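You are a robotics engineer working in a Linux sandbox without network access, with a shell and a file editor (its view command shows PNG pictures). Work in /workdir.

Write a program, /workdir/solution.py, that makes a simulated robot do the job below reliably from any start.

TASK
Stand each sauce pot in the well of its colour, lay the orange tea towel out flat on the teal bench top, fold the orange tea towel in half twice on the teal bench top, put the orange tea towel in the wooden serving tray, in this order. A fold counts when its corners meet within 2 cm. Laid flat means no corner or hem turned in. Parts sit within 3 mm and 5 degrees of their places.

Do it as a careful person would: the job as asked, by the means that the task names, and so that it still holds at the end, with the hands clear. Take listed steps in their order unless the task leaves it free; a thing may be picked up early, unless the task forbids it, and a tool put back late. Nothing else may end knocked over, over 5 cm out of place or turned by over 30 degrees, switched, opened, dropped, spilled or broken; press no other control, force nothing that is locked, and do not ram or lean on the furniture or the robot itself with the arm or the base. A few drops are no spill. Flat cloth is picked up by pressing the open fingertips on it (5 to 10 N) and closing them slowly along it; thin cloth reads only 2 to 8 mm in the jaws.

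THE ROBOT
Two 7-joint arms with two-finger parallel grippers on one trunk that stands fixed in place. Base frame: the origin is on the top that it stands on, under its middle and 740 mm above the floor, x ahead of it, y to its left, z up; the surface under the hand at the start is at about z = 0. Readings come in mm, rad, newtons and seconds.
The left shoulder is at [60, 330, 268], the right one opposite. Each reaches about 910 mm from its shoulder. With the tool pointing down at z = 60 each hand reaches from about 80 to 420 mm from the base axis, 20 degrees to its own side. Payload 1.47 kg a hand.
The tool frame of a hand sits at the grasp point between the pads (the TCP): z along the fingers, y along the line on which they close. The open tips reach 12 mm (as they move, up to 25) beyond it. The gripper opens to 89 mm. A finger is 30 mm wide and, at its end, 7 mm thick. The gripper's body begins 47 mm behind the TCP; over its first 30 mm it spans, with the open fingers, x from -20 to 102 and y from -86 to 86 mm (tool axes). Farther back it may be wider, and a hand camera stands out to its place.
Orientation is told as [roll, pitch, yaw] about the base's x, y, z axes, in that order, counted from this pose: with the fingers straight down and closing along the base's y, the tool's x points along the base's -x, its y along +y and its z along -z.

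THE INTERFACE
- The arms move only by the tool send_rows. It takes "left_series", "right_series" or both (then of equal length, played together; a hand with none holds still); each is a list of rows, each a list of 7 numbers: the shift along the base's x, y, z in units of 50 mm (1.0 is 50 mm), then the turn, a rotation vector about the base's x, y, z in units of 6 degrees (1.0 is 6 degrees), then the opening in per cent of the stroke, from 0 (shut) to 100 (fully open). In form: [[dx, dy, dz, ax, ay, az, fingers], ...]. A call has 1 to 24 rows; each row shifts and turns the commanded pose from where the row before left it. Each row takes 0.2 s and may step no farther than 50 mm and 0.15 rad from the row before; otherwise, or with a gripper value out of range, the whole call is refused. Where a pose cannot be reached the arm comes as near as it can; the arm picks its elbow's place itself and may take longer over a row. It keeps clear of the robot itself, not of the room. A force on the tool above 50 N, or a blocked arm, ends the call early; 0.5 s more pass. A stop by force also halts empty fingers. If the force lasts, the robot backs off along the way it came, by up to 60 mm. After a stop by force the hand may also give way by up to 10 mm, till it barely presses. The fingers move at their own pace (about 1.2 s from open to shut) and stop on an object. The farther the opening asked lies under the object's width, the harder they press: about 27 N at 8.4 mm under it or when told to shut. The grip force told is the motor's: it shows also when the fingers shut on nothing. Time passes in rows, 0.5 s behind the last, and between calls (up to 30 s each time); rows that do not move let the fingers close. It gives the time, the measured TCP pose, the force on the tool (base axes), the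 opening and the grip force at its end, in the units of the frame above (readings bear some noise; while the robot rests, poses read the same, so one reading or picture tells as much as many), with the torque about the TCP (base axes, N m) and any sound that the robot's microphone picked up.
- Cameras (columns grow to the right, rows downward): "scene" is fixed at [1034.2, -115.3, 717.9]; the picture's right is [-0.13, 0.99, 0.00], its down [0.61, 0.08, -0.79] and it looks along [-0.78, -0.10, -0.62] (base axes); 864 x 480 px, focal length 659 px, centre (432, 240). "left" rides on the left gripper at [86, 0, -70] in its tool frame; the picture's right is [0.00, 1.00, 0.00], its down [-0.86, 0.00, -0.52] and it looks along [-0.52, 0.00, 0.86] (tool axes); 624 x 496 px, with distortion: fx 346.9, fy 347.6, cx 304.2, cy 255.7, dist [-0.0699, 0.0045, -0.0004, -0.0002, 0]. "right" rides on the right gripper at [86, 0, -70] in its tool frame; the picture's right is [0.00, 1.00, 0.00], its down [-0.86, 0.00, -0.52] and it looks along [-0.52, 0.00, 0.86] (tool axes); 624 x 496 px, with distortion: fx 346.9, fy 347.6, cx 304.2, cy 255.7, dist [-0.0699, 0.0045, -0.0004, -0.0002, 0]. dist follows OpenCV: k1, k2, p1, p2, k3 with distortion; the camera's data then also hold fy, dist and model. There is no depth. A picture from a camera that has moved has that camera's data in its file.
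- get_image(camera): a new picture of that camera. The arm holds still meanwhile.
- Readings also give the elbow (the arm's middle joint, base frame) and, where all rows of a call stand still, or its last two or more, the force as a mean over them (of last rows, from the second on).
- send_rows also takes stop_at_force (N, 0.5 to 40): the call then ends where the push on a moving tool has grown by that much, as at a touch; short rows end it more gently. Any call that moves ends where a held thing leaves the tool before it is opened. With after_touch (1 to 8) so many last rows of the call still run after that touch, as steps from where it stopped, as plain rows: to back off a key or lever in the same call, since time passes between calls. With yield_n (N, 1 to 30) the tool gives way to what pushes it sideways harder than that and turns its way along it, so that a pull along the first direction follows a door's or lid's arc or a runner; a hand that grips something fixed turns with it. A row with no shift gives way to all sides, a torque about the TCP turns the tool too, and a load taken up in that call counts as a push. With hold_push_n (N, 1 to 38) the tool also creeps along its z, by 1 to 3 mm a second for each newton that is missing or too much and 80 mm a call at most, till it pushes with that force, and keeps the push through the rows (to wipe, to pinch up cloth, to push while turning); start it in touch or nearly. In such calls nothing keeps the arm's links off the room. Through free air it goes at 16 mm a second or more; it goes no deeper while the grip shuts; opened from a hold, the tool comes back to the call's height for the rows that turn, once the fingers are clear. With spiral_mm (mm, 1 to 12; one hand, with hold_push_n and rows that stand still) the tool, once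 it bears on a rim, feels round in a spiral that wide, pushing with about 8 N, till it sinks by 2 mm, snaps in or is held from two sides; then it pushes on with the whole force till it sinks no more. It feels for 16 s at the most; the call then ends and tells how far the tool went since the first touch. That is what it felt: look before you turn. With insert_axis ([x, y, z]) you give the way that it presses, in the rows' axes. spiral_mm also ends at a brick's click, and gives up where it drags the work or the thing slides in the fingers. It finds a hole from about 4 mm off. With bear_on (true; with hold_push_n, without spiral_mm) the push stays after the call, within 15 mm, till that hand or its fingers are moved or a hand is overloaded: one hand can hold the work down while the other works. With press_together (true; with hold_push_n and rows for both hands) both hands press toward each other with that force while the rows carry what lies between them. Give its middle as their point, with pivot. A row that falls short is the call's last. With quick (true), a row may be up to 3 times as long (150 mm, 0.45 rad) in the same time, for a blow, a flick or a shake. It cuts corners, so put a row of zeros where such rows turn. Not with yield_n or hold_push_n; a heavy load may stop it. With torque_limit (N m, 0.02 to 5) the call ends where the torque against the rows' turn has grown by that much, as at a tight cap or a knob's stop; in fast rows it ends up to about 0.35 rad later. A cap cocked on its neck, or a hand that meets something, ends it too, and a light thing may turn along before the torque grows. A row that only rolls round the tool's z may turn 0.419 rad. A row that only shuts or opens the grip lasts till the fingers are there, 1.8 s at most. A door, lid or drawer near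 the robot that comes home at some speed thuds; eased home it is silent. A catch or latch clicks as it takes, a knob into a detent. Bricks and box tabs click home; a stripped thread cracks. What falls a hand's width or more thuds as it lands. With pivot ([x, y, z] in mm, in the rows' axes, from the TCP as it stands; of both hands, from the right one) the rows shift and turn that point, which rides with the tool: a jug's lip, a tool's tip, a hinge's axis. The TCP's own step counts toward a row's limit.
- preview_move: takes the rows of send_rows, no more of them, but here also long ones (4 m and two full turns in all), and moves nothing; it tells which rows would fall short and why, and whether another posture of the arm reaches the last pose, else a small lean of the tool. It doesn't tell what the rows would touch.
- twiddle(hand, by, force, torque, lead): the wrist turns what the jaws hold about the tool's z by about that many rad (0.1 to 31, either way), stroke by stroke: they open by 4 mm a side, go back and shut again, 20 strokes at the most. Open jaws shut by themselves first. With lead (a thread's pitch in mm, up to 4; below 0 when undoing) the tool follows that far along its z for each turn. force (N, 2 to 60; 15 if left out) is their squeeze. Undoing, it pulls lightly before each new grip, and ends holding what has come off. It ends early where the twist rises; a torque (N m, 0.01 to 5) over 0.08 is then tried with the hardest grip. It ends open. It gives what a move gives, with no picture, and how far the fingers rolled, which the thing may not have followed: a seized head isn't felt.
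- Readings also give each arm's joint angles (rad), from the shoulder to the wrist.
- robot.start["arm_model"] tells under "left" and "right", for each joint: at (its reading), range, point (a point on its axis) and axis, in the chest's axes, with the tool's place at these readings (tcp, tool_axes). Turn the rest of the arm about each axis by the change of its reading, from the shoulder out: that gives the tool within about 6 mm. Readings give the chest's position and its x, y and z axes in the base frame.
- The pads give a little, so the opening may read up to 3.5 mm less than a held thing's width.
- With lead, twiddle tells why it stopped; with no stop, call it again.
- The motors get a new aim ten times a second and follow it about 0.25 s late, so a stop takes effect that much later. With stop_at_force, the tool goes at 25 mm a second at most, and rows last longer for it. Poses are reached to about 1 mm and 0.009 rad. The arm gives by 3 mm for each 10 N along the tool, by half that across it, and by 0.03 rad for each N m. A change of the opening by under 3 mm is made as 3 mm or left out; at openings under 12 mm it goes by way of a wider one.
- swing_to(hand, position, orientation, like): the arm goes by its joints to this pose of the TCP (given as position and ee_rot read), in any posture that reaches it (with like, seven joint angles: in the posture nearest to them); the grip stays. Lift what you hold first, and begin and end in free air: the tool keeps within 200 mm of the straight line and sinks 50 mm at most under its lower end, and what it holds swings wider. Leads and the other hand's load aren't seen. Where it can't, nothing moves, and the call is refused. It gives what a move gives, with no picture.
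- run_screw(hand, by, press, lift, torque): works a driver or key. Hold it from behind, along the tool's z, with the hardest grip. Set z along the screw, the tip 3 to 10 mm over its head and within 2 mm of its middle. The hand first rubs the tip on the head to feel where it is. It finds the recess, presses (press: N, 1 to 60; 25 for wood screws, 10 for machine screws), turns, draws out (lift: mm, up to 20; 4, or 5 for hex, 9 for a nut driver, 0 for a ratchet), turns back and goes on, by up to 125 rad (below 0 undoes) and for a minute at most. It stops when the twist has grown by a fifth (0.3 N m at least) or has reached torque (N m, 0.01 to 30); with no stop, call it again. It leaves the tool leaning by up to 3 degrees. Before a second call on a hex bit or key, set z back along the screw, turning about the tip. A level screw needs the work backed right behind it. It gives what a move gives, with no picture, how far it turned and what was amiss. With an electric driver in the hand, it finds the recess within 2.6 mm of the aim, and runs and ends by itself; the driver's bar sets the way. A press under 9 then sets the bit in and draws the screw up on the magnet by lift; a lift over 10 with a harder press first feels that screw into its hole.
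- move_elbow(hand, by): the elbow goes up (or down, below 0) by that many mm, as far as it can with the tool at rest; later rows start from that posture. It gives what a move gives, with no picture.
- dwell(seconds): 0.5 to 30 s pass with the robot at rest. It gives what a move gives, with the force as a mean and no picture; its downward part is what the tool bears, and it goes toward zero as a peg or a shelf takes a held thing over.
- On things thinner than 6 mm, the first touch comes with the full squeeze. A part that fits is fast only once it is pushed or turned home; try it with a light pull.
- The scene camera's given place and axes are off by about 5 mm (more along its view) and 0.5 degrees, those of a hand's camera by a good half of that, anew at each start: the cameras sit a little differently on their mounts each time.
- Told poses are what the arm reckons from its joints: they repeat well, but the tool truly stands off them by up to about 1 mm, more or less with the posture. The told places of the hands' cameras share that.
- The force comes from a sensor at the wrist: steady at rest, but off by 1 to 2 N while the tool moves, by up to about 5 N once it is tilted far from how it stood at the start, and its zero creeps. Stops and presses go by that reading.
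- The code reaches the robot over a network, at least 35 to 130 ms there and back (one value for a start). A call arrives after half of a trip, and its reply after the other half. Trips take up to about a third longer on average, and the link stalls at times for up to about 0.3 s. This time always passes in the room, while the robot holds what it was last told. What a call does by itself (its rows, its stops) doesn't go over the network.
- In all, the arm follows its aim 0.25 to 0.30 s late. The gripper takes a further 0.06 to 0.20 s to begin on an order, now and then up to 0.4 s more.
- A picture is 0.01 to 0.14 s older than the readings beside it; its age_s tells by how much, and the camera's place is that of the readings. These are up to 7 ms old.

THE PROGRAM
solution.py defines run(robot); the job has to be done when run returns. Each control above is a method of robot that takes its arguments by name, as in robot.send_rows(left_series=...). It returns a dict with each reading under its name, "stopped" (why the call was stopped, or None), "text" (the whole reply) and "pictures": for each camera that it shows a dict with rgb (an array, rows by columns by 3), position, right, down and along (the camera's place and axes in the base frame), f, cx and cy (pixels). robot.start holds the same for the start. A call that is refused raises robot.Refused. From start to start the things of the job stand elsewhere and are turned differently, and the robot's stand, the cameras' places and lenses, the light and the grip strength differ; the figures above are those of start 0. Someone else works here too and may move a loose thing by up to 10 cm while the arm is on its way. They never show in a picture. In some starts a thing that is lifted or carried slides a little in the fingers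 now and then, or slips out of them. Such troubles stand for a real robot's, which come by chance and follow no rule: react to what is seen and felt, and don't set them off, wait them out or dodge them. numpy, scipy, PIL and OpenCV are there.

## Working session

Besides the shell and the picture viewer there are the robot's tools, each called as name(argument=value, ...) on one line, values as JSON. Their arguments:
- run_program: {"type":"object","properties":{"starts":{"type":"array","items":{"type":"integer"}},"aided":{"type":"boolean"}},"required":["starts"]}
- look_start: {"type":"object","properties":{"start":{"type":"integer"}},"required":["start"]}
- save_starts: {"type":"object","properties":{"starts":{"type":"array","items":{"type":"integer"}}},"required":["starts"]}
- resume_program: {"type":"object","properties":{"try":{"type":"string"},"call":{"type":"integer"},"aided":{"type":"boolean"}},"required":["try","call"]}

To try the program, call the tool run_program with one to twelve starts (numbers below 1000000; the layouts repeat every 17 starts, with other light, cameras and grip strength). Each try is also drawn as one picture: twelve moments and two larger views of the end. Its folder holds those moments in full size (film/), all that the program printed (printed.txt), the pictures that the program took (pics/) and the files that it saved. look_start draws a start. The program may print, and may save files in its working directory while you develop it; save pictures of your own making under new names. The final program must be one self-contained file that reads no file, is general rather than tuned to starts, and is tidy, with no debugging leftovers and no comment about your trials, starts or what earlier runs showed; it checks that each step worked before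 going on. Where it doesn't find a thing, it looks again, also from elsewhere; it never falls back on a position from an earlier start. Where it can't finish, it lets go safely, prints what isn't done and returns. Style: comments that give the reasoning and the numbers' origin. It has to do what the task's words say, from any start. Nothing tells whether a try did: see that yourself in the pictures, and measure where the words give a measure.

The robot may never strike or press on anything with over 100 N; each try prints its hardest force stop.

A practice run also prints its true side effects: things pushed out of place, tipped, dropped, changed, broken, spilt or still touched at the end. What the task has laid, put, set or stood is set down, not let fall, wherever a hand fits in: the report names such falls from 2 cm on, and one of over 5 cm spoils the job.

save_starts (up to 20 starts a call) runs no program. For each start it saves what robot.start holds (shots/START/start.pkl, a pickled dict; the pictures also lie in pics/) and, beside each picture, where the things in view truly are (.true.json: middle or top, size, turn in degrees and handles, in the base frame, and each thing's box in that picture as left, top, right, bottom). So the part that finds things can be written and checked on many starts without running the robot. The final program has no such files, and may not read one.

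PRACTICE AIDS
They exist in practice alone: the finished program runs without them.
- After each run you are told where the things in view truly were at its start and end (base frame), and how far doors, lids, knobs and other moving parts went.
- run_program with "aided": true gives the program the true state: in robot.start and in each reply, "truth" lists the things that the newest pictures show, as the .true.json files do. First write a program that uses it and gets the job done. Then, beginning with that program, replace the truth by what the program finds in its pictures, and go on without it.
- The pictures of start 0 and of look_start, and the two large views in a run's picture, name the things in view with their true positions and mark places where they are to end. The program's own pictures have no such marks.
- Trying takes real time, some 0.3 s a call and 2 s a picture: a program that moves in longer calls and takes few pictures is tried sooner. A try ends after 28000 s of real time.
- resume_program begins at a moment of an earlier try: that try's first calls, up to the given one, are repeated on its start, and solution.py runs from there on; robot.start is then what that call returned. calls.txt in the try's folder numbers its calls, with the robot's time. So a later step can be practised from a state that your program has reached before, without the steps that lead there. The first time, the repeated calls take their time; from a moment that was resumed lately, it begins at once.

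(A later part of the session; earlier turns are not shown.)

```bash
cd /workdir; ls dev; wc dev/p*.py; cat dev/p4_towel.py
```

```text
b.sh
base0.py
c1.py
c2.py
c3.py
c4.py
c5.py
dbg.py
e1.py
e2.py
e3.py
e4.py
e5.py
e6.py
e7.py
k1.py
lay.py
lp.py
mk1.sh
mock.py
mont.py
o1.py
old_tray1.txt
p0_core.py
p1_see.py
p1t_see.py
p2_room.py
p3_pots.py
p4_towel.py
pl.py
pv.py
pv2.py
rc.py
rp.py
rs.py
sg.py
sm.py
t1.py
t2.py
t3.py
t4.py
t5.py
t6.py
tl.py
tl.sh
top.py
x1.py
xl.py
xm.py
   361   2009  16312 dev/p0_core.py
   264   1656  13092 dev/p1_see.py
   214   1466  11871 dev/p1t_see.py
   228   1581  12155 dev/p2_room.py
   513   3097  26326 dev/p3_pots.py
   772   5577  43466 dev/p4_towel.py
    16     74   1057 dev/pl.py
    22    144   1556 dev/pv.py
    29    140   1796 dev/pv2.py
  2419  15744 127631 total


# ------------------------------------------------------------ handling cloth

AHEAD = np.array([1.0, 0.0])
PINCH_GAP = 40.0
# A pinch leaves a lasting kink in an edge that it takes along. So a hem is pinched a
# whole gap inside, and three finger half-widths from its end.
HEM_IN, END_IN = 40.0, 45.0


def dip_of(pose, way):
    """The angle by which the finger that is ahead along `way` stands lower than the other."""
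    return pose.lean[1] * (-1 if way @ direction(pose.yaw + 90) > 0 else 1)


def dipped(pose, place, gap, way, dip):
    """The hand turned to that dip, with its lower fingertip at the height of `place`."""
    pose = Pose(place, pose.yaw, (pose.lean[0], dip_of(Pose(place, pose.yaw, (0, dip)), way)))
    return pose.moved((gap / 2 + 7) * abs(np.sin(np.radians(dip))) * UP - tip_length(gap) * pose.axes[:, 2])


class ClothHands(PotJob):
    """Pinching, lifting and laying. The lead hand is the one on the towel's side of
    the bench, the aid is the other. Places are those of the fingertips."""

    def choose_sides(self):
        if not self.heap:
            self.survey()
        if not self.heap:
            raise GiveUp("the towel was not found")
        self.lead = "right" if self.heap[0][1] < self.tray.middle[1] else "left"
        self.aid = other(self.lead)
        self.side = np.array([0.0, np.sign(self.shoulder[self.lead][1])])
        self.yaw = heading(-self.side)   # both hands close across the towel's length
        self.last_seen, self.heap = np.array(self.heap[0][:2]), []   # no longer a thing to keep off
        self.middle = self.work_area()

    def tips(self, hand):
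        pose = self.pose(hand)
        return pose.p + tip_length(self.opening(hand)) * pose.axes[:, 2]

    def tips_allowed(self, hand, place):
        """The robot keeps a hand 190 mm from the other arm's shoulder, and off its own foot."""
        return (dist(place[:2], self.shoulder[other(hand)][:2]) > (200 if place[2] > 130 else 188)
                and dist(place[:2], self.shoulder[hand][:2]) > 135)

    def tips_at(self, hand, place, yaw, gap=0.0, drift=70.0):
        """The pose with the fingertips there that leans least, from or toward the shoulder.
        Two hands on one cloth cannot stop to swivel, so an elbow needs room to `drift`."""
        if not self.tips_allowed(hand, place):
            return None
        outward = direction(self.bearing(hand, place))
        best, least = None, np.inf
        for lean in sorted(range(-44, 57, 4), key=abs):
            if abs(lean) >= least:
                break
            pose = Pose.leaning(np.zeros(3), yaw, lean * outward)
            pose = pose.to(place - tip_length(gap) * pose.axes[:, 2])
            cost = abs(lean) + max(0.0, REAR_PLANNED + drift - self.rear(hand, pose)) / 2
            if cost < least and self.in_reach(hand, pose):
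                best, least = pose, cost
        return best

    def pinch_pose(self, hand, place, yaw, gap=PINCH_GAP):
        """The hand just over the cloth, in reach also 65 mm higher. It may lean a little,
        but only about the line on which it closes, so that both tips press alike."""
        for lean in (0, -7, 7, -14, 14, -21, 21) if self.tips_allowed(hand, at(place, 0)) else ():
            pose = Pose(np.zeros(3), yaw, (lean, 0))
            pose = pose.to(at(place, 10) - tip_length(gap) * pose.axes[:, 2])
            if self.in_reach(hand, pose) and self.in_reach(hand, pose.moved(65 * UP)) and self.clearance(pose, gap) > 3:
                return pose
        return None

    def either_way(self, hand, place, yaw, gap=PINCH_GAP):
        """The same for a pinch on its own, where a half turn of the hand makes no difference."""
        poses = filter(None, (self.pinch_pose(hand, place, yaw + turn, gap) for turn in (0, 180)))
        return min(poses, key=lambda p: abs(p.lean[0]), default=None)

    def work_area(self):
        """The middle of the best place for the flat towel: inside the bench, clear of
        the tray and the arms' feet, and in easy reach of both hands."""
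        def cramp(middle):
            flat = rectangle(middle, 0, np.array([SHORT, LONG]))
            start = middle + 160 * AHEAD
            swept = np.concatenate([np.linspace(p - LONG / 2 * self.side, p + LONG / 2 * self.side, 9)
                                    for p in np.linspace(start, middle - SHORT / 2 * AHEAD, 5)])
            margins = (depth_in(self.bench, flat).min() + 20, self.room_at(at(swept, 5)),
                       depth_in(self.bench, start) + 25, depth_in(self.bench, middle + 260 * self.side) + 20)
            return sum(max(0.0, 55 - m) ** 2 for m in margins) / 40

        def strain(middle):
            points = [at(middle + x * AHEAD, z) for x, z in ((180, 260), (-130, 5), (-145, 260), (140, 5))]
            goals = [(hand, point + at(s * self.side, 0)) for point in points
                     for hand, s in ((self.aid, -170), (self.lead, 155), (self.lead, 250))]
            goals += [(hand, at(middle + s * self.side + x * AHEAD, z)) for x in (-110, 110) for z in (5, 70)
                      for hand, s in ((self.aid, -160), (self.lead, 160))]
            goals += [(self.lead, at(middle + x * AHEAD, 5)) for x in (-70, 70)]
            poses = [self.tips_at(hand, place, self.yaw) for hand, place in goals]
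            return sum(60 if p is None else np.linalg.norm(p.lean) / (4 if p.p[2] < 150 else 8) for p in poses)

        places = [p for p in self.bench_places(15.0) if p[0] > 280 and -30 < p @ self.side < 520
                  and depth_in(self.bench, p) > SHORT / 2]
        costs = np.array([cramp(p) for p in places])
        best, least = None, np.inf
        for k in np.argsort(costs):
            if costs[k] >= least:
                break
            total = costs[k] + strain(places[k])
            best, least = (places[k], total) if total < least else (best, least)
        if best is None:
            raise GiveUp("no room was found to spread the towel")
        LOG("area", 1, best, least, cramp(best))
        return best

    def tip_poses(self, paths):
        """Poses that take the fingertips through way points, given for each hand as
        (place, yaw); None if one of them is out of reach."""
        here = {h: np.r_[self.tips(h), self.pose(h).yaw] for h in paths}
        poses = {h: [] for h in paths}
        for goals in zip(*paths.values()):
            there = {h: np.r_[p, self.unwound(h, Pose(p, yaw)).yaw] for h, (p, yaw) in zip(paths, goals)}
            # The lean that keeps a pose in reach changes along the way.
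            count = int(max(dist(here[h], there[h]) for h in paths) / 70) + 1
            for h in paths:
                poses[h] += [self.tips_at(h, x[:3], x[3], self.gap[h]) for x in np.linspace(here[h], there[h], count + 1)[1:]]
            here = there
        return poses if all(map(all, poses.values())) else None

    def go(self, paths, step=48.0, **options):
        """Moves the fingertips through such way points; tells whether they got there. An
        elbow is not swivelled while the cloth may be taut between the hands."""
        poses = self.tip_poses(paths)
        if poses is None:
            LOG("   UNREACHABLE", [(h, [p for p, _ in path]) for h, path in paths.items()])
            return False
        for hand in poses:
            if not self.has_cloth(other(hand)):
                self.prepare(hand, poses[hand])
        return not self.move(poses, step, **options) and all(self.off(h, poses[h][-1]) < 15 for h in poses)

    def haul(self, paths, step=48.0):
        """The same with cloth in the hands; tells also whether they still have it."""
        return self.go(paths, step) and all(map(self.has_cloth, paths))

    def shifted(self, hands, *steps):
        """Way points for these hands alike, from (shift along the bench, height) pairs."""
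        return {h: [(at(self.tips(h)[:2] + shift, z), self.pose(h).yaw) for shift, z in steps] for h in hands}

    def lift(self, hands, z, step=30.0):
        return self.go({h: [(at(self.tips(h), max(z, self.tips(h)[2])), self.pose(h).yaw)] for h in hands}, step)

    def has_cloth(self, hand):
        return self.gap[hand] == 0 and self.opening(hand) > 1.2   # one layer reads 2.5 mm

    def stand_off(self, hand):
        """Takes an empty hand just out of the towel's space, toward its own side."""
        outward = self.side if hand == self.lead else -self.side
        place = at((420, self.last_seen[1]) + 370 * outward, 230)
        if (self.tips(hand) - place)[:2] @ outward < -20:
            self.gap[hand] = PINCH_GAP
            goal = self.tips_at(hand, place, self.yaw, PINCH_GAP)
            if goal is None or not self.travel(hand, goal):
                self.park(hand)

    def see_from(self, hand, place, distance, yaw=180.0, z=2.0):
        """The towel's outline from above that place; by default with the picture's long
        side along the towel's length."""
        self.gap[hand] = STROKE
        for turn, lean in itertools.product((0, 20, -20, 45, -45), (0, 12, -12, -24, -36)):
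            twist = wrap(yaw + turn - self.bearing(hand, place) - 180)
            pose = self.viewpoint(hand, at(place, z), distance, twist, lean)
            if self.in_reach(hand, pose) and self.clearance(pose, STROKE) > 10 and self.travel(hand, pose):
                return self.outline_now(hand, z)
        self.park(hand)
        return None

    def outline_now(self, hand, z=2.0):
        seen = Outline(self.look(hand), self.bench, self.tray, z)
        LOG("  pic", "#%d" % self.pics, hand, "t", self.now["time"], seen.found and (seen.share, seen.box, seen.spans.min(1), seen.spans.max(1), seen.cuts, seen.free.mean()), TRUE(self, "towel"))
        return seen if seen.found else None

    def see_towel(self, distance=480.0, z=2.0):
        """The whole towel; it is looked for again if it is not, or only partly, in view."""
        seen = None
        for attempt in range(3):
            self.stand_off(self.aid)
            seen = self.see_from(self.lead, self.last_seen, distance + 30 * attempt, z=z)
            if seen is not None:
                moved, self.last_seen = dist(seen.middle, self.last_seen), seen.middle
                if seen.free.mean() > 0.8 and moved < 70 or moved < 25:
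                    return seen
            elif attempt < 2:
                self.survey()
                self.choose_sides()
        if seen is None:
            raise GiveUp("the towel was not found")
        return seen

    def come_down(self, poses, gap, seen=None):
        """Takes the hands to these poses from above. Just before, a look tells whether
        the towel still lies as it was `seen`, since someone may have moved it."""
        self.gap.update(dict.fromkeys(poses, gap))
        if not all(pose and self.travel(h, pose.moved(65 * UP)) for h, pose in poses.items()):
            LOG("   no come_down", [(h, p and p.p) for h, p in poses.items()])
            return False
        if seen is not None and not seen.still_fits(self.look(list(poses)[-1])):
            LOG("   MOVED")
            return False
        return not self.move(poses, 20.0)

    def rub(self, hands, push, way, *steps):
        """Presses the tips down with that force, which takes a second, and keeps it through
        the steps. Each is (run along `way`, gap, dip, count of rows)."""
        series = {}
        for hand in hands:
            here = self.pose(hand)
            states = [np.array([0.0, self.gap[hand], dip_of(here, way)])] * 6
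            for run, gap, dip, count in steps:
                states += list(np.linspace(states[-1], (states[-1][0] + run, gap, dip), count + 1)[1:])
            poses = [dipped(here, at(run * way, 0), gap, way, dip) for run, gap, dip in states]
            series[hand] = [row(a, b, state[1]) for a, b, state in zip(poses, poses[1:], states[1:])]
            self.gap[hand] = states[-1][1]
        return not self.send(series, hold_push_n=push)

    def close_on(self, hands, way=AHEAD, steps=((0.0, 0.0, 0.0, 4),), push=7.0):
        """Presses the open tips on the cloth and closes them slowly along it. Tells whether
        each hand then has cloth; if not, all let go."""
        self.rub(hands, push, way, *steps)
        LOG("  pinch", [(h, self.tips(h), self.pose(h).yaw, self.opening(h)) for h in hands], self.now["time"])
        # Rows count from the arm's aim, which under a push lies up to 0.7 mm a newton too deep.
        self.move({h: self.pose(h).moved(0.8 * push * UP) for h in hands})
        caught = all(map(self.has_cloth, hands))
        if not caught:
            self.release(hands)
        return caught

    def pinch(self, poses, seen=None):
        return self.come_down(poses, PINCH_GAP, seen) and self.close_on(poses)

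    def release(self, hands, slide=(0.0, 0.0), gap=44.0):
        """Opens the fingers, strokes the pinched ridge out along `slide`, and lifts."""
        if any(self.gap[h] == 0 for h in hands):
            self.grip(dict.fromkeys(hands, gap))
        if np.any(slide):
            any(self.go(self.shifted(hands, (part * slide, 7)), 16.0) for part in (1.0, 0.5))
        if not self.lift(hands, 85.0, 40.0):
            self.move({h: self.pose(h).moved(-50 * self.pose(h).axes[:, 2]) for h in hands}, 40.0)

    def drop_all(self):
        """Lowers whatever cloth the hands hold, if they can in the work area, and lets go."""
        held = [h for h in HANDS if self.gap[h] == 0]
        if not held:
            return
        if any(self.has_cloth(h) and self.tips(h)[2] > 45 for h in held):
            shift = at(self.middle - np.mean([self.tips(h)[:2] for h in held], axis=0), 0)
            self.go({h: [(self.tips(h) + shift, self.pose(h).yaw)] for h in held})
        low = [h for h in held if self.has_cloth(h) and self.tips(h)[2] > 20]
        if low and self.room_at(np.array([at(self.tips(h), 18) for h in low])) > 25:
            self.go(self.shifted(low, (0.0, 18)), 30.0)
        self.release(held, gap=60.0)


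# ------------------------------------------------------ laying the towel flat

def flaws(seen):
    """What the towel lacks to lie flat, in mm: of its length, its width and each corner.
    Flat cloth measures up to 11 mm under its size, and its corners up to 7 mm rounded;
    the least that a hem or a corner turns in is about 15 mm."""
< truncated lines 330-564 >
...          place = np.mean(details[:2], axis=0) if remedy == self.drag_out else seen.frame[details[0]]
            name = int(np.round(heading((place - seen.box[0]) / (SHORT, LONG)) / 45)) % 8
            if name in tried:
                tried.remove(name)
                continue
            self.tidied.append(name)
            if remedy(seen, *details):
                return True
        return False

    def flatten(self, seen):
        """One step toward a flat towel. Where lays from a hem lead nowhere, it starts afresh."""
        trailed, self.trailed = self.trailed, False
        if self.tidy(seen):
            return
        hem = len(self.lays) < (6 if seen.share > 0.8 else 3) and self.long_hem(seen)
        LOG("FLATTEN", "hem" if hem else "trailed" if trailed else "heap", self.now["time"])
        if hem:
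            # A corner that stroking did not mend is turned under; on the other face it is on top.
            lacking = flaws(seen)
            if self.pinch(hem[0], seen):
                self.lay_by_hem(hem[1], turn_over=lacking[:2].max() < 8 and lacking[2:].any())
            else:
                self.lays.append(hem[1])
        else:
            self.lays = []
            if self.take_end(self.lead, seen, self.best_end(seen, -self.side * trailed)) and self.trail():
                self.by_opposite_corners()


# ------------------------------------------------- folding and putting it away

# For taking an end of folded cloth. A layer under the fingers is this thick, by the roll
# at which they share a push; the outer finger comes down so far beside the cloth.
EDGE_PUSH, THICKNESS, BESIDE = 18.0, 0.75, 5.0
OPEN_END_GAP, CREASE_GAP = 54.0, 66.0
LAND = 12.0


def edge_dip(gap, drop):
    """The roll that keeps one fingertip so much lower than the other, up to 10 degrees."""
    return min(10.0, np.degrees(np.arcsin(min(1.0, drop / (gap + 7)))))


def is_folded(seen, times):
    """Whether the outline is that of the towel folded so many times. Where two corners
    miss each other by 20 mm, a side grows by half of that, or an end by all of it."""
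    if times == 0:
        return not flaws(seen).any()
    size = np.array([LONG / times, SHORT / 2])
    return (np.all(seen.spans.max(axis=1) < size + (14, 12)) and np.all(seen.spans.min(axis=1) > size - 28)
            and seen.cuts.max() < 22)


class TowelJob(Flatten):
    """Folds the flat towel and puts it in the tray."""

    def fold_lengthwise(self, seen):
        """Pinched at both ends of its middle line and lifted, the two halves hang side by
        side, and they stay so when the towel is laid down with a drag."""
        middle, yaw, size = seen.box
        along = direction(yaw) * np.sign(direction(yaw) @ self.side)
        poses = {}
        for hand, sign in ((self.aid, -1), (self.lead, 1)):
            rim = seen.points[(seen.points - middle) @ along * sign > size[0] / 2 - 60]
            across = (rim - middle) @ left_of(along)
            spot = middle + sign * (size[0] / 2 - 18) * along + (across.min() + across.max()) / 2 * left_of(along)
            poses[hand] = self.pinch_pose(hand, spot, heading(-along))
        if not self.pinch(poses, seen):
            return
        # The cloth hangs 125 mm. It is turned square to the bench on the way up.
        half = dist(*(self.tips(h)[:2] for h in HANDS)) / 2 * self.side
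        crease = self.last_seen = self.middle - 67 * AHEAD

        def both(*steps):
            return {h: [(at(crease + back * AHEAD + sign * half, z), self.yaw) for back, z in steps]
                    for h, sign in ((self.aid, -1), (self.lead, 1))}

        if (self.lift(HANDS, 165.0, 25.0) and self.haul(both((170, 165)), 25.0)
                and self.haul(both((150, 125), (0, 7)), 16.0)):
            self.release(HANDS, -45 * AHEAD, 32.0)
            self.last_seen = self.middle

    def edge_pose(self, hand, edge, inward, turn, gap, layers):
        """The hand astride the middle of an end, its outer finger beside the cloth and
        lower than the inner one by the cloth's thickness."""
        spot, drop = edge + (gap / 2 - BESIDE) * inward, layers * THICKNESS
        pose = self.pinch_pose(hand, spot, heading(inward) + turn, gap)
        return pose and dipped(pose, at(spot, 8 + drop), gap, -inward, edge_dip(gap, drop))

    def pinch_edge(self, hand, pose, inward, wide, layers, seen):
        """The hand slides as it closes, so that the inner finger pins all layers while the
        outer one sweeps them up. The lowest layer slips away unless both fingers press hard,
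        and they share the push only within half a millimetre of roll. So the hand closes in
        steps, and each time the torque tells how to roll for a little more on the inner one."""
        if not self.come_down({hand: pose}, wide, seen):
            return False
        here, gap, drop = self.pose(hand), wide, layers * THICKNESS
        self.send({hand: [row(here, here, gap)] * 2})
        free = self.wrench(hand)

        def stance():
            return dipped(here, at((wide - gap) / 2 * inward, 0), gap, -inward, edge_dip(gap, drop))

        last = stance()
        stopped = self.send({hand: [row(last, last, gap)] * 7}, hold_push_n=EDGE_PUSH)
        trace = []
        for attempt in range(16):
            force, torque = self.wrench(hand) - free
            moment = 1000 * torque[:2] @ left_of(inward) + tip_length(gap) * force[:2] @ inward
            excess = np.clip(moment / max(force[2], 3.0) / (gap / 2 + 3.5), -1.3, 1.3) + 0.15
            trace.append('%.0f/%.2f:%.2f(%.0f)' % (self.opening(hand), drop, excess, force[2]))
            if stopped or gap < 16:
                break
            drop = max(0.0, drop - 0.35 * excess)
            gap -= 5.0 * (gap < wide or abs(excess) < 0.4 or attempt > 6)
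            self.gap[hand], rows, last = gap, [row(last, stance(), gap)], stance()
            stopped = self.send({hand: rows + [row(last, last, gap)] * 3}, hold_push_n=EDGE_PUSH)
        LOG("  balance", " ".join(trace))
        return self.close_on([hand], -inward, [(-gap / 2, 0.0, edge_dip(gap, drop), 3)], push=EDGE_PUSH)

    def fold_across(self, seen, way=None):
        """Takes the lead's end of the strip over to the other end, on a flat arc."""
        way = -direction(seen.box[1]) * np.sign(direction(seen.box[1]) @ self.side) * (way or 1)
        edge, far, held = seen.end(-way), seen.end(way), OPEN_END_GAP - BESIDE
        start, end = edge + held * way, far - (held + LAND) * way
        radius = dist(start, end) / 2
        arc = [at(start + radius * (1 - x) * way, 10 + 0.75 * radius * z) for x, z in direction(np.arange(20.0, 181.0, 20.0))]
        plans = []
        for hand, turn in itertools.product(HANDS, (90, -90)):
            take = self.edge_pose(hand, edge, way, turn, OPEN_END_GAP, 2)
            poses = [take and self.tips_at(hand, p, take.yaw) for p in arc + [at(far, 10)]]
            if all(p and self.clearance(p, 30.0) > 12 for p in poses):
                cost = np.mean([np.linalg.norm(p.lean) + abs(self.twist(hand, p)) / 20 for p in poses]) + np.linalg.norm(take.lean)
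                plans.append((cost, hand, take, poses[:-1]))
        if not plans:
            raise GiveUp("no hand reaches both ends of the towel to fold it")
        _, hand, take, poses = min(plans, key=lambda p: p[0])
        LOG("FOLD", hand, edge, far, take.yaw, self.now["time"])
        self.stand_off(other(hand))
        if self.pinch_edge(hand, take, way, OPEN_END_GAP, 2, seen) and not self.move({hand: poses}, 25.0):
            DEBUG_LOOK(self, hand)
            self.last_seen, self.folded_toward = far - LONG / 4 * way, way
            self.open_forward(hand, way, 60.0, 9.0)
            self.go(self.shifted([hand], (0.0, 9), (25 * way, 12), (25 * way, 45)), 12.0)
            DEBUG_LOOK(self, hand)
            for lane in (0, 52):
                self.iron(hand, far + lane * left_of(way) * np.sign(left_of(way) @ AHEAD), way, take.yaw)
                DEBUG_LOOK(self, hand)

    def iron(self, hand, end, way, yaw):
        gap = self.gap[hand] = 24.0
        poses = [self.pinch_pose(hand, end - run * way, yaw, gap) for run in (64, 64, 24)]
        self.move({hand: [p.moved(z * UP) for p, z in zip(poses, (30, 0, 0))]}, 14.0)
        self.rub([hand], 8.0, AHEAD)
        DEBUG_LOOK(self, hand)
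        self.lift([hand], 42.0)

    def open_forward(self, hand, way, gap, z):
        """Lets go of an end that is curled up in the fingers: the rear one stays where it
        is, and the end unrolls behind the other."""
        place, self.gap[hand] = self.tips(hand)[:2] + (gap / 2 - 2) * way, gap
        self.move({hand: dipped(self.pose(hand), at(place, z), gap, way, -8.0)}, 4.0)

    def press_flat(self, hand, spot, yaw, gap, z):
        """Presses a kink flat between the fingers; one alone would only rock it."""
        self.gap[hand] = gap
        pose = self.pinch_pose(hand, spot, yaw, gap)
        if pose and not self.move({hand: [pose.moved(30 * UP), pose.moved((z - 6) * UP)]}, 20.0):
            self.rub([hand], 8.0, AHEAD)
            DEBUG_LOOK(self, hand)
            self.lift([hand], 42.0)

    def put_in_tray(self, seen, gap=40.0, push=16.0, inset=18.0):
        """A pinch that closes along the last crease takes all layers, as they are nested there,
        and shifts none. Held so, the towel hangs with its layers fanned out. It is drawn in low
        over an end of the tray, which combs them together and makes them trail. Tells whether
        it was lifted."""
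        middle, yaw, size = seen.box
        inward = direction(yaw) * np.sign(direction(yaw) @ self.folded_toward)
        spot = seen.end(-inward) + inset * inward
        hang = size[0] - inset
        up = [at(spot - run * inward, z) for run, z in ((0, 50), (20, hang + 20))]
        plans = []
        for hand, sign, turn in itertools.product(HANDS, (-1, 1), (0, 180)):
            way = sign * direction(self.tray.yaw)
            take, yaw = self.pinch_pose(hand, spot, heading(inward) + turn, gap), heading(-way) + turn
            outside = 35 + (BOX[1] / 2 if sign > 0 else ROW_OFFSET + POT_RADIUS)
            down = [at(self.tray.middle + run * way, z) for run, z in
                    ((-outside, hang + 20), (-outside + 50, hang - 30), (hang - 210, 90), (hang - 145, 48), (hang - 100, FLOOR_Z + 8))]
            poses = [take and self.tips_at(hand, p, y, drift=10.0) for path, y in ((up, take and take.yaw), (down, yaw)) for p in path]
            if all(poses) and self.clearance(poses[-1].moved(25 * UP), gap) > 0:
                leans = [np.linalg.norm(p.lean) for p in [take] + poses]
                swing = abs(self.twist(hand, poses[2]) - self.twist(hand, take))
                plans.append((leans[0] + 2 * np.mean(leans) + swing / 20 + turn / 30, hand, take, poses))
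        if not plans:
            raise GiveUp("no hand reaches both the towel and the tray")
        _, hand, take, poses = min(plans, key=lambda p: p[0])
        LOG("TRAY", hand, spot, take.yaw, [(p.p, p.yaw, p.lean) for p in poses[2::4]], _, self.now["time"])
        self.park(other(hand))
        if not (self.come_down({hand: take.moved(6 * UP)}, gap, seen) and self.close_on([hand], steps=[(0.0, 0.0, 0.0, 12)], push=push)):
            return False
        DEBUG_LOOK(self, hand)
        if not self.move({hand: poses[:2]}, 25.0) and self.has_cloth(hand):
            DEBUG_LOOK(self)
            self.load[hand] = np.array(list(itertools.product((0,), (-70, 0, 70), (60, 130, hang + 25))), float)
            over = self.travel(hand, poses[2], 25.0)
            self.load[hand] = np.zeros((0, 3))
            DEBUG_LOOK(self)
            self.prepare(hand, poses[3:])
            if over and not self.move({hand: poses[3:5]}, 14.0):
                DEBUG_LOOK(self)
                self.move({hand: poses[5:]}, 14.0)
                DEBUG_LOOK(self, hand)
                self.release([hand])
        return True

    def see_tray(self):
        """The towel's outline in the tray, or None if it is not there."""
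        hand = self.nearer_hand(self.tray.middle)
        view = self.look_at(hand, at(self.tray.middle, FLOOR_Z), 340.0)
        seen = view and Outline(view, self.tray.box, None, FLOOR_Z + 8)
        LOG("  pic", "#%d" % self.pics, hand, "t", self.now["time"], seen and seen.found and (seen.share, seen.box, seen.spans.min(1), seen.spans.max(1), seen.cuts, depth_in(self.tray.box, seen.points).min()), TRUE(self, "towel"))
        return seen if seen and seen.found and seen.share > 0.04 else None

    def take_from_tray(self, seen):
        """Lifts a towel that did not land well back onto the bench."""
        spot = min(seen.cells, key=lambda p: dist(p, self.tray.middle))
        for hand in (self.lead, self.aid):
            low = self.tips_at(hand, at(spot, FLOOR_Z + 6), self.bearing(hand, spot) + 180, PINCH_GAP)
            self.gap[hand] = PINCH_GAP
            self.park(other(hand))
            if low and self.travel(hand, low.moved(90 * UP)):
                self.move({hand: low}, 6.0, stop_at_force=6.0)
                if self.close_on([hand]):
                    self.last_seen = self.middle - 80 * self.side
                    self.lift([hand], 420.0)
                    goal = self.tips_at(hand, at(self.last_seen, 420), self.bearing(hand, self.last_seen) + 180)
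                    if goal and self.travel(hand, goal):
                        self.go(self.shifted([hand], (0.0, 60)), 30.0)
                        self.go(self.shifted([hand], (0.0, 20)), 10.0, stop_at_force=6.0)
                        self.release([hand], gap=60.0)
                return

    def do_towel(self):
        """Each round looks at the towel and does what its state calls for. `folds` is the
        number of folds last seen done, -1 while the towel has not been seen flat."""
        self.choose_sides()
        folds = -1
        for _ in range(90):
            seen = self.see_towel(*[(480.0, 2.0), (460.0, 5.0), (330.0, 8.0), (330.0, 8.0)][folds + 1])
            folds = next((n for n in (folds + 1, folds) if 0 <= n <= 2 and is_folded(seen, n)), -1)
            LOG("STATE", folds, self.now["time"])
            if folds < 2:
                (self.flatten, self.fold_lengthwise, self.fold_across)[folds + 1](seen)
            else:
                self.stand_pots()   # they are looked at once more, and show where the tray is now
                self.heap = []
                if self.put_in_tray(seen):
                    self.drop_all()
                    seen = self.see_tray()
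                    if seen and is_folded(seen, 2):
                        LOG("END", self.now["time"], TRUE(self, "towel"))
                        return
                    if seen:
                        self.take_from_tray(seen)
            self.drop_all()
            DEBUG_LIMIT(self)
        raise GiveUp("the towel is not " + ("laid flat", "folded", "folded twice", "in the tray")[folds + 1])
```

```bash
cd /workdir; cat dev/p0_core.py; cat dev/old_tray1.txt
```

```text
import itertools
from collections import namedtuple
from functools import cached_property

import cv2
import numpy as np
from scipy import ndimage, optimize, signal
from scipy.spatial.transform import Rotation

HANDS = ("left", "right")
UP = np.array([0.0, 0.0, 1.0])
TOOL_DOWN = np.diag([-1.0, 1.0, -1.0])   # tool axes at roll = pitch = yaw = 0
TEAL = np.array([0.345, 0.51, 0.51])     # the bench's colour in a neutral picture
STROKE = 89.0                            # mm between the fully open fingers


class GiveUp(Exception):
    """A step cannot be finished; the message says what is not done."""


# ----------------------------------------------------------------- geometry

def unit(v):
    return np.asarray(v, float) / max(np.linalg.norm(v), 1e-9)


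def dist(a, b):
    return float(np.linalg.norm(np.subtract(a, b)))


def heading(v):
    return float(np.degrees(np.arctan2(v[1], v[0])))


def direction(degrees):
    return np.stack([np.cos(np.radians(degrees)), np.sin(np.radians(degrees))], axis=-1)


def left_of(v):
    return np.stack([-v[..., 1], v[..., 0]], axis=-1)


def wrap(degrees):
    return (degrees + 180.0) % 360.0 - 180.0


def at(xy, z):
    """Points from their x, y (any further coordinate is dropped) and a height."""
    xy = np.asarray(xy, float)[..., :2]
    return np.concatenate([xy, np.broadcast_to(z, xy.shape[:-1])[..., None]], axis=-1)


def climb(score, start, span):
    """The best point of `score` within `span` of `start`, by ever finer grids."""
    square = np.array(list(itertools.product(range(-6, 7), repeat=2)), float)
    for step in (span / 6, span / 24, span / 96):
        places = start + step * square
        scores = score(places)
        start = places[scores.argmax()]
    return start, float(scores.max())


class Pose:
    """A tool pose: the TCP, the yaw and the lean, in degrees. The camera sits on the
    side opposite to direction(yaw) and looks that way. The lean tells how far the
    fingers point away from straight down: toward direction(yaw), and to its left."""

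    def __init__(self, p, yaw, lean=(0.0, 0.0)):
        self.p, self.yaw, self.lean = np.array(p, float), float(yaw), np.array(lean, float)

    @classmethod
    def leaning(cls, p, yaw, level):
        """The same, with the lean given as a vector in the base's x and y."""
        return cls(p, yaw, (np.dot(level, direction(yaw)), np.dot(level, direction(yaw + 90))))

    @classmethod
    def of(cls, p, axes):
        level = np.degrees(np.arccos(np.clip(-axes[2, 2], -1, 1))) * unit(axes[:2, 2])
        upright = (cls(p, 0.0, level).axes @ TOOL_DOWN).T @ axes
        return cls.leaning(p, heading(-upright[:2, 0]), level)

    @property
    def axes(self):
        tilt = Rotation.from_rotvec([self.lean[1], -self.lean[0], 0.0], degrees=True)
        return (Rotation.from_euler("z", self.yaw, degrees=True) * tilt).as_matrix() @ TOOL_DOWN

    def moved(self, shift):
        return Pose(self.p + shift, self.yaw, self.lean)

    def to(self, p):
        return Pose(p, self.yaw, self.lean)

    def toward(self, other, s):
        return Pose(self.p + s * (other.p - self.p), self.yaw + s * (other.yaw - self.yaw),
                    self.lean + s * (other.lean - self.lean))


class View:
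    """One picture with its camera model."""

    def __init__(self, picture, mount=np.zeros(6)):
        self.picture = picture
        self.rgb = np.ascontiguousarray(picture["rgb"])
        told = np.array([picture[k] for k in ("right", "down", "along")], float).T
        # `mount` is how far the camera truly sits off its told place, in its own axes.
        self.origin = np.array(picture["position"], float) + told @ mount[:3]
        self.axes = told @ Rotation.from_rotvec(mount[3:], degrees=True).as_matrix()
        self.K = np.array([[picture["f"], 0, picture["cx"]],
                           [0, picture.get("fy", picture["f"]), picture["cy"]], [0, 0, 1.0]])
        self.lens = np.array(picture.get("dist", np.zeros(5)), float)

    def project(self, points):
        """Pixels of base-frame points; far outside the picture for those not in front."""
        points = np.asarray(points, float)
        c = (points.reshape(-1, 3) - self.origin) @ self.axes
        x, y = (c[:, :2] / np.maximum(c[:, 2:], 1e-3)).T
        r2 = np.minimum(x * x + y * y, 3.0)   # the lens polynomial holds only in the picture
        k1, k2, p1, p2, k3 = self.lens[:5]
        radial = 1 + r2 * (k1 + r2 * (k2 + r2 * k3))
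        u = x * radial + 2 * p1 * x * y + p2 * (r2 + 2 * x * x)
        v = y * radial + 2 * p2 * x * y + p1 * (r2 + 2 * y * y)
        pixels = np.c_[u, v] * self.K[[0, 1], [0, 1]] + self.K[:2, 2]
        pixels[c[:, 2] < 1] = -1e4
        return np.clip(pixels, -1e4, 1e4).reshape(points.shape[:-1] + (2,))

    def rays(self, pixels):
        flat = cv2.undistortPoints(np.asarray(pixels, float).reshape(-1, 1, 2), self.K, self.lens)
        rays = np.c_[flat.reshape(-1, 2), np.ones(len(flat))] @ self.axes.T
        return rays / np.linalg.norm(rays, axis=1, keepdims=True)

    def on_level(self, pixels, z):
        """x, y where the pixels' rays meet the level plane at height z."""
        rays = self.rays(pixels)
        reach = (z - self.origin[2]) / np.minimum(rays[:, 2:], -1e-3)
        return (self.origin + rays * reach)[:, :2].reshape(np.shape(pixels))

    def sample(self, image, points):
        """The image's values at base-frame points; 0 outside the picture."""
        pixels = self.project(points).astype(np.float32)
        count = pixels.size // 2
        block = np.resize(pixels, (count // 1024 + 1, 1024, 2))   # remap limits a side's length
        values = cv2.remap(np.asarray(image, np.float32), block, None, cv2.INTER_LINEAR)
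        return values.reshape(block.size // 2, -1)[:count].reshape(pixels.shape[:-1] + image.shape[2:])

    @cached_property
    def colour(self):
        """The picture, smoothed and scaled so that the bench has its usual teal:
        that takes out each camera's brightness and colour cast."""
        rgb = cv2.GaussianBlur(self.rgb.astype(np.float32) / 255.0, (0, 0), 0.7)
        h, s, v = cv2.split(cv2.cvtColor(rgb, cv2.COLOR_RGB2HSV))
        bench = (h > 140) & (h < 220) & (s > 0.15) & (v > 0.25)
        if bench.mean() < 0.02:
            return rgb
        return rgb * (TEAL / np.median(rgb[bench], axis=0)).astype(np.float32)

    @cached_property
    def pale(self):
        """Blue over green: mango 0.4, towel 0.53, wood 0.72, the towel's stripes 0.87.
        Unlike the hue, that also holds where a bright picture's red is cut off."""
        return self.colour[..., 2] / np.maximum(self.colour[..., 1], 0.02)

    @cached_property
    def mask(self):
        """Pixels by material. Each limit lies between the hues of the balanced
        materials: chilli 5, towel 24, wood 33, mango 44, mint 109, bench 180."""
        h, s, v = cv2.split(cv2.cvtColor(self.colour, cv2.COLOR_RGB2HSV))
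        dark = (s < 0.2) & (v < 0.36)
        return {"teal": (h > 150) & (h < 210) & (s > 0.14) & (v > 0.16),
                "red": ((h < 13) | (h > 345)) & (s > 0.42) & (v > 0.2),
                "yellow": (h > 38) & (h < 66) & (s > 0.46) & (v > 0.3),
                "green": (h > 90) & (h < 135) & (s > 0.28) & (v > 0.18),
                "white": (s < 0.13) & (v > 0.48),
                "wood": (h > 27) & (h < 38) & (s > 0.33) & (s < 0.56) & (v > 0.2),
                "orange": (h > 13) & (v > 0.2) & ((h < 29) & (s > 0.5) | (h < 41) & (np.abs(self.pale - 0.55) < 0.08)),
                "cloth": (self.colour[..., 0] > self.colour[..., 1] - 0.04) & (v > 0.25) & ~dark,
                "dark": dark}


# ------------------------------------------------------------------- motion

def row(a, b, gap):
    """The row from one pose to another, in the interface's units."""
    turn = Rotation.from_matrix(b.axes @ a.axes.T).as_rotvec(degrees=True)
    return np.r_[(b.p - a.p) / 50.0, turn / 6.0, np.clip(100.0 * gap / STROKE, 0.0, 100.0)].round(6).tolist()


class Chain:
    """One arm's joints, from arm_model. The robot follows rows with the least turn of
    its joints, so that the elbow drifts aside; the same rule here foretells where to."""

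    def __init__(self, model, chest):
        self.points, self.axes = chest + model["point"], np.array(model["axis"])
        self.zero, self.range = np.array(model["at"]), np.array(model["range"])
        self.tcp, self.tool = chest + model["tcp"], np.array(model["tool_axes"]).T

    def state(self, joints):
        """A point on each joint's axis, these axes, the TCP and the tool's axes."""
        turn, shift, points, axes = np.eye(3), np.zeros(3), [], []
        for point, axis, angle in zip(self.points, self.axes, joints - self.zero):
            points.append(turn @ point + shift)
            axes.append(turn @ axis)
            step = cv2.Rodrigues(axis * angle)[0]
            turn, shift = turn @ step, shift + turn @ (point - step @ point)
        return np.array(points), np.array(axes), turn @ self.tcp + shift, turn @ self.tool

    def solve(self, joints, p, tool):
        """The nearest joints for a tool pose close by, and the way in which they can
        turn without moving the tool. 300 mm count as much as a radian."""
        for _ in range(2):
            points, axes, tcp, now = self.state(joints)
            rates = np.c_[np.cross(axes, tcp - points) / 300, axes].T
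            error = np.r_[(p - tcp) / 300, cv2.Rodrigues(tool @ now.T)[0][:, 0]]
            joints = joints + rates.T @ np.linalg.solve(rates @ rates.T + 1e-4 * np.eye(6), error)
        return joints, np.linalg.svd(rates)[2][6]

    def follow(self, joints, poses):
        track = [joints]
        for pose in poses:
            track.append(self.solve(track[-1], pose.p, pose.axes)[0])
        return np.array(track)

    def swivels(self, joints, stray):
        """Other postures with the same tool pose, as far as a swing by the joints takes
        the tool no more than `stray` mm off its place."""
        held = self.state(joints)[2:]
        for sign in (1, -1):
            there, free = self.solve(joints, *held)
            way = sign * free
            for _ in range(6):
                there, free = self.solve(there + 0.25 * way, *held)
                way = free * np.sign(free @ way)
                if dist(self.state((joints + there) / 2)[2], held[0]) > stray:
                    break
                yield there


class Arms:
    """Both arms: keeps the latest readings and turns way points into rows."""

    def __init__(self, robot):
        self.robot, self.now = robot, robot.start
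        model = robot.start["arm_model"]
        chest = np.array(robot.start["chest position"], float)
        self.chain = {h: Chain(model[h], chest) for h in HANDS}
        self.shoulder = {h: self.chain[h].points[0] for h in HANDS}
        # The two arms count their joints about the upright in opposite senses.
        self.sense = {h: np.sign(model[h]["axis"][0][2]) for h in HANDS}
        self.gap = {h: float(robot.start[h + "_opening"]) for h in HANDS}
        self.mount = {camera: np.zeros(6) for camera in HANDS + ("scene",)}

    def note(self, reply):
        self.now = {**self.now, **reply}
        return reply

    def bearing(self, hand, p):
        return heading(np.subtract(p[:2], self.shoulder[hand][:2]))

    def twist(self, hand, pose):
        """The wrist's turn from the middle of its range, where the camera is on the
        side away from the shoulder. The joint ends at 175 degrees either way."""
        return wrap(pose.yaw - self.bearing(hand, pose.p) - 180.0)

    def unwound(self, hand, pose):
        """The pose with its yaw counted from that middle: between two such yaws the wrist
        does not cross its stop."""
        return Pose(pose.p, self.bearing(hand, pose.p) + 180.0 + self.twist(hand, pose), pose.lean)

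    def pose(self, hand):
        """The measured pose, its yaw counted on through the wrist joint's turn."""
        axes = Rotation.from_euler("xyz", self.now[hand + "_ee_rot"]).as_matrix() @ TOOL_DOWN
        pose = Pose.of(self.now[hand + "_position"], axes)
        joint = -self.sense[hand] * np.degrees(self.joints(hand)[6])
        near = self.bearing(hand, pose.p) + 180.0 + joint
        pose.yaw = near + wrap(pose.yaw - near)
        return pose

    def joints(self, hand):
        return np.array(self.now[hand + "_joint angles"], float)

    def opening(self, hand):
        return float(self.now[hand + "_opening"])

    def force(self, hand):
        return np.array(self.now[hand + "_contact_force"], float)

    def wrench(self, hand):
        return np.array([self.now[hand + "_contact_force"], self.now[hand + "_torque"]], float)

    def rows(self, paths, step, row_turn=0.14):
        """Rows through the way points, the hands keeping in time with each other; the
        interface allows 50 mm and 0.15 rad a row."""
        paths = {h: [p] if isinstance(p, Pose) else list(p) for h, p in paths.items()}
        here = {h: self.pose(h) for h in paths}
        series = {h: [] for h in paths}
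        for k in range(max(map(len, paths.values()), default=0)):
            there, count = {}, 1
            for h, path in paths.items():
                goal = there[h] = self.unwound(h, path[min(k, len(path) - 1)])
                turn = np.radians(np.hypot(goal.yaw - here[h].yaw, dist(goal.lean, here[h].lean)))
                count = max(count, int(np.ceil(dist(goal.p, here[h].p) / step)),
                            int(np.ceil(turn / row_turn)))
            for h in paths:
                way = [here[h].toward(there[h], s) for s in np.linspace(0, 1, count + 1)]
                series[h] += [row(a, b, self.gap[h]) for a, b in zip(way, way[1:])]
            here = there
        return series

    def send(self, series, **options):
        """Plays rows, 24 to a call; returns why they were stopped, or None."""
        for k in range(0, max(map(len, series.values()), default=0), 24):
            part = {h + "_series": rows[k:k + 24] for h, rows in series.items()}
            stopped = self.note(self.robot.send_rows(**part, **options))["stopped"]
            if stopped:
                return stopped
        return None

    def move(self, paths, step=48.0, **options):
        return self.send(self.rows(paths, step), **options)

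    def reaches(self, paths):
        """Asks the robot whether it could follow these way points from where it is."""
        series = self.rows(paths, step=400.0, row_turn=1.5)
        try:
            reply = self.robot.preview_move(**{h + "_series": r for h, r in series.items()})
        except self.robot.Refused:
            return False
        return "short" not in reply["text"]

    def off(self, hand, goal):
        """How far the hand is from a pose, in mm; a degree counts as a millimetre."""
        here = self.pose(hand)
        turn = Rotation.from_matrix(goal.axes @ here.axes.T).magnitude()
        return dist(here.p, goal.p) + float(np.degrees(turn))

    def settle(self, hand, goal):
        """A move ends up to 1 mm off its aim; a short step takes most of that out."""
        for _ in range(2):
            if self.off(hand, goal) > 0.6:
                self.move({hand: goal})

    def grip(self, gaps):
        self.gap.update(gaps)
        return self.send({h: [row(self.pose(h), self.pose(h), gap)] for h, gap in gaps.items()})

    def look(self, camera):
        reply = self.note(self.robot.get_image(camera=camera))
        return View(reply["pictures"][camera], self.mount[camera])

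    def swing(self, hand, pose, like=None):
        """Goes by the joints, by default to a plain posture: elbow up, wrist near its
        middle. Tells whether the robot did so."""
        if like is None:
            turn = self.sense[hand] * np.radians([self.bearing(hand, pose.p), -self.twist(hand, pose)])
            like = [turn[0], -0.2, 0.0, 1.9, 0.0, 1.4, turn[1]]
        angles = Rotation.from_matrix(pose.axes @ TOOL_DOWN.T).as_euler("xyz")
        try:
            reply = self.robot.swing_to(hand=hand, position=pose.p.tolist(),
                                        orientation=angles.tolist(), like=[float(a) for a in like])
        except self.robot.Refused:
            return False
        return not self.note(reply)["stopped"]
    def put_in_tray(self, seen, flips=(0, 180)):
        """Held by the middle of its last crease, the folded towel hangs with its layers
        fanned out. It is drawn in low over an end of the tray, which combs them together
        and makes them trail. Tells whether it was lifted."""
        middle, yaw, size = seen.box
        inward = direction(yaw) * np.sign(direction(yaw) @ self.folded_toward)
        edge, held = seen.end(-inward), CREASE_GAP - BESIDE
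        hang = size[0] - held + 4
        up = [at(edge + run * inward, z) for run, z in ((0, 50), (0, hang + 30))]
        plans = []
        for hand, sign, turn, flip in itertools.product(HANDS, (-1, 1), (90, -90), flips):
            way = sign * direction(self.tray.yaw)
            take, yaw = self.edge_pose(hand, edge, inward, turn, CREASE_GAP, 3), heading(-way) + turn + flip
            outside = 35 + (BOX[1] / 2 if sign > 0 else ROW_OFFSET + POT_RADIUS)
            down = [at(self.tray.middle + run * way, z) for run, z in
                    ((-outside, hang + 25), (-outside + 50, hang - 20), (hang - 200, 90), (hang - 140, 48), (hang - 100, FLOOR_Z + 11))]
            poses = [take and self.tips_at(hand, p, y, drift=10.0) for path, y in ((up, take and take.yaw), (down, yaw)) for p in path]
            if all(poses) and self.clearance(poses[-1].moved(25 * UP), CREASE_GAP) > 0:
                leans = [np.linalg.norm(p.lean) for p in [take] + poses]
                swing = abs(self.twist(hand, poses[2]) - self.twist(hand, take))
                plans.append((leans[0] + 2 * np.mean(leans) + swing / 20, hand, take, poses))
        if not plans:
            raise GiveUp("no hand reaches both the towel and the tray")
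        _, hand, take, poses = min(plans, key=lambda p: p[0])
        LOG("TRAY", hand, edge, take.yaw, [(p.p, p.yaw, p.lean) for p in poses[2::4]], _, self.now["time"])
        self.park(other(hand))
        if not self.pinch_edge(hand, take, inward, CREASE_GAP, 3, seen):
            return False
        if not self.move({hand: poses[:2]}, 25.0) and self.has_cloth(hand):
            DEBUG_LOOK(self)
            self.load[hand] = np.array(list(itertools.product((-70, 0, 70), (0,), (60, 130, hang + 25))), float)
            over = self.travel(hand, poses[2], 25.0)
            self.load[hand] = np.zeros((0, 3))
            DEBUG_LOOK(self)
            self.prepare(hand, poses[3:])
            if over and not self.move({hand: poses[3:5]}, 14.0):
                DEBUG_LOOK(self)
                self.move({hand: poses[5:]}, 14.0)
                DEBUG_LOOK(self, hand)
                self.open_forward(hand, unit((poses[-1].p - poses[-2].p)[:2]), 50.0, FLOOR_Z + 10)
                DEBUG_LOOK(self, hand)
                self.release([hand])
        return True
```

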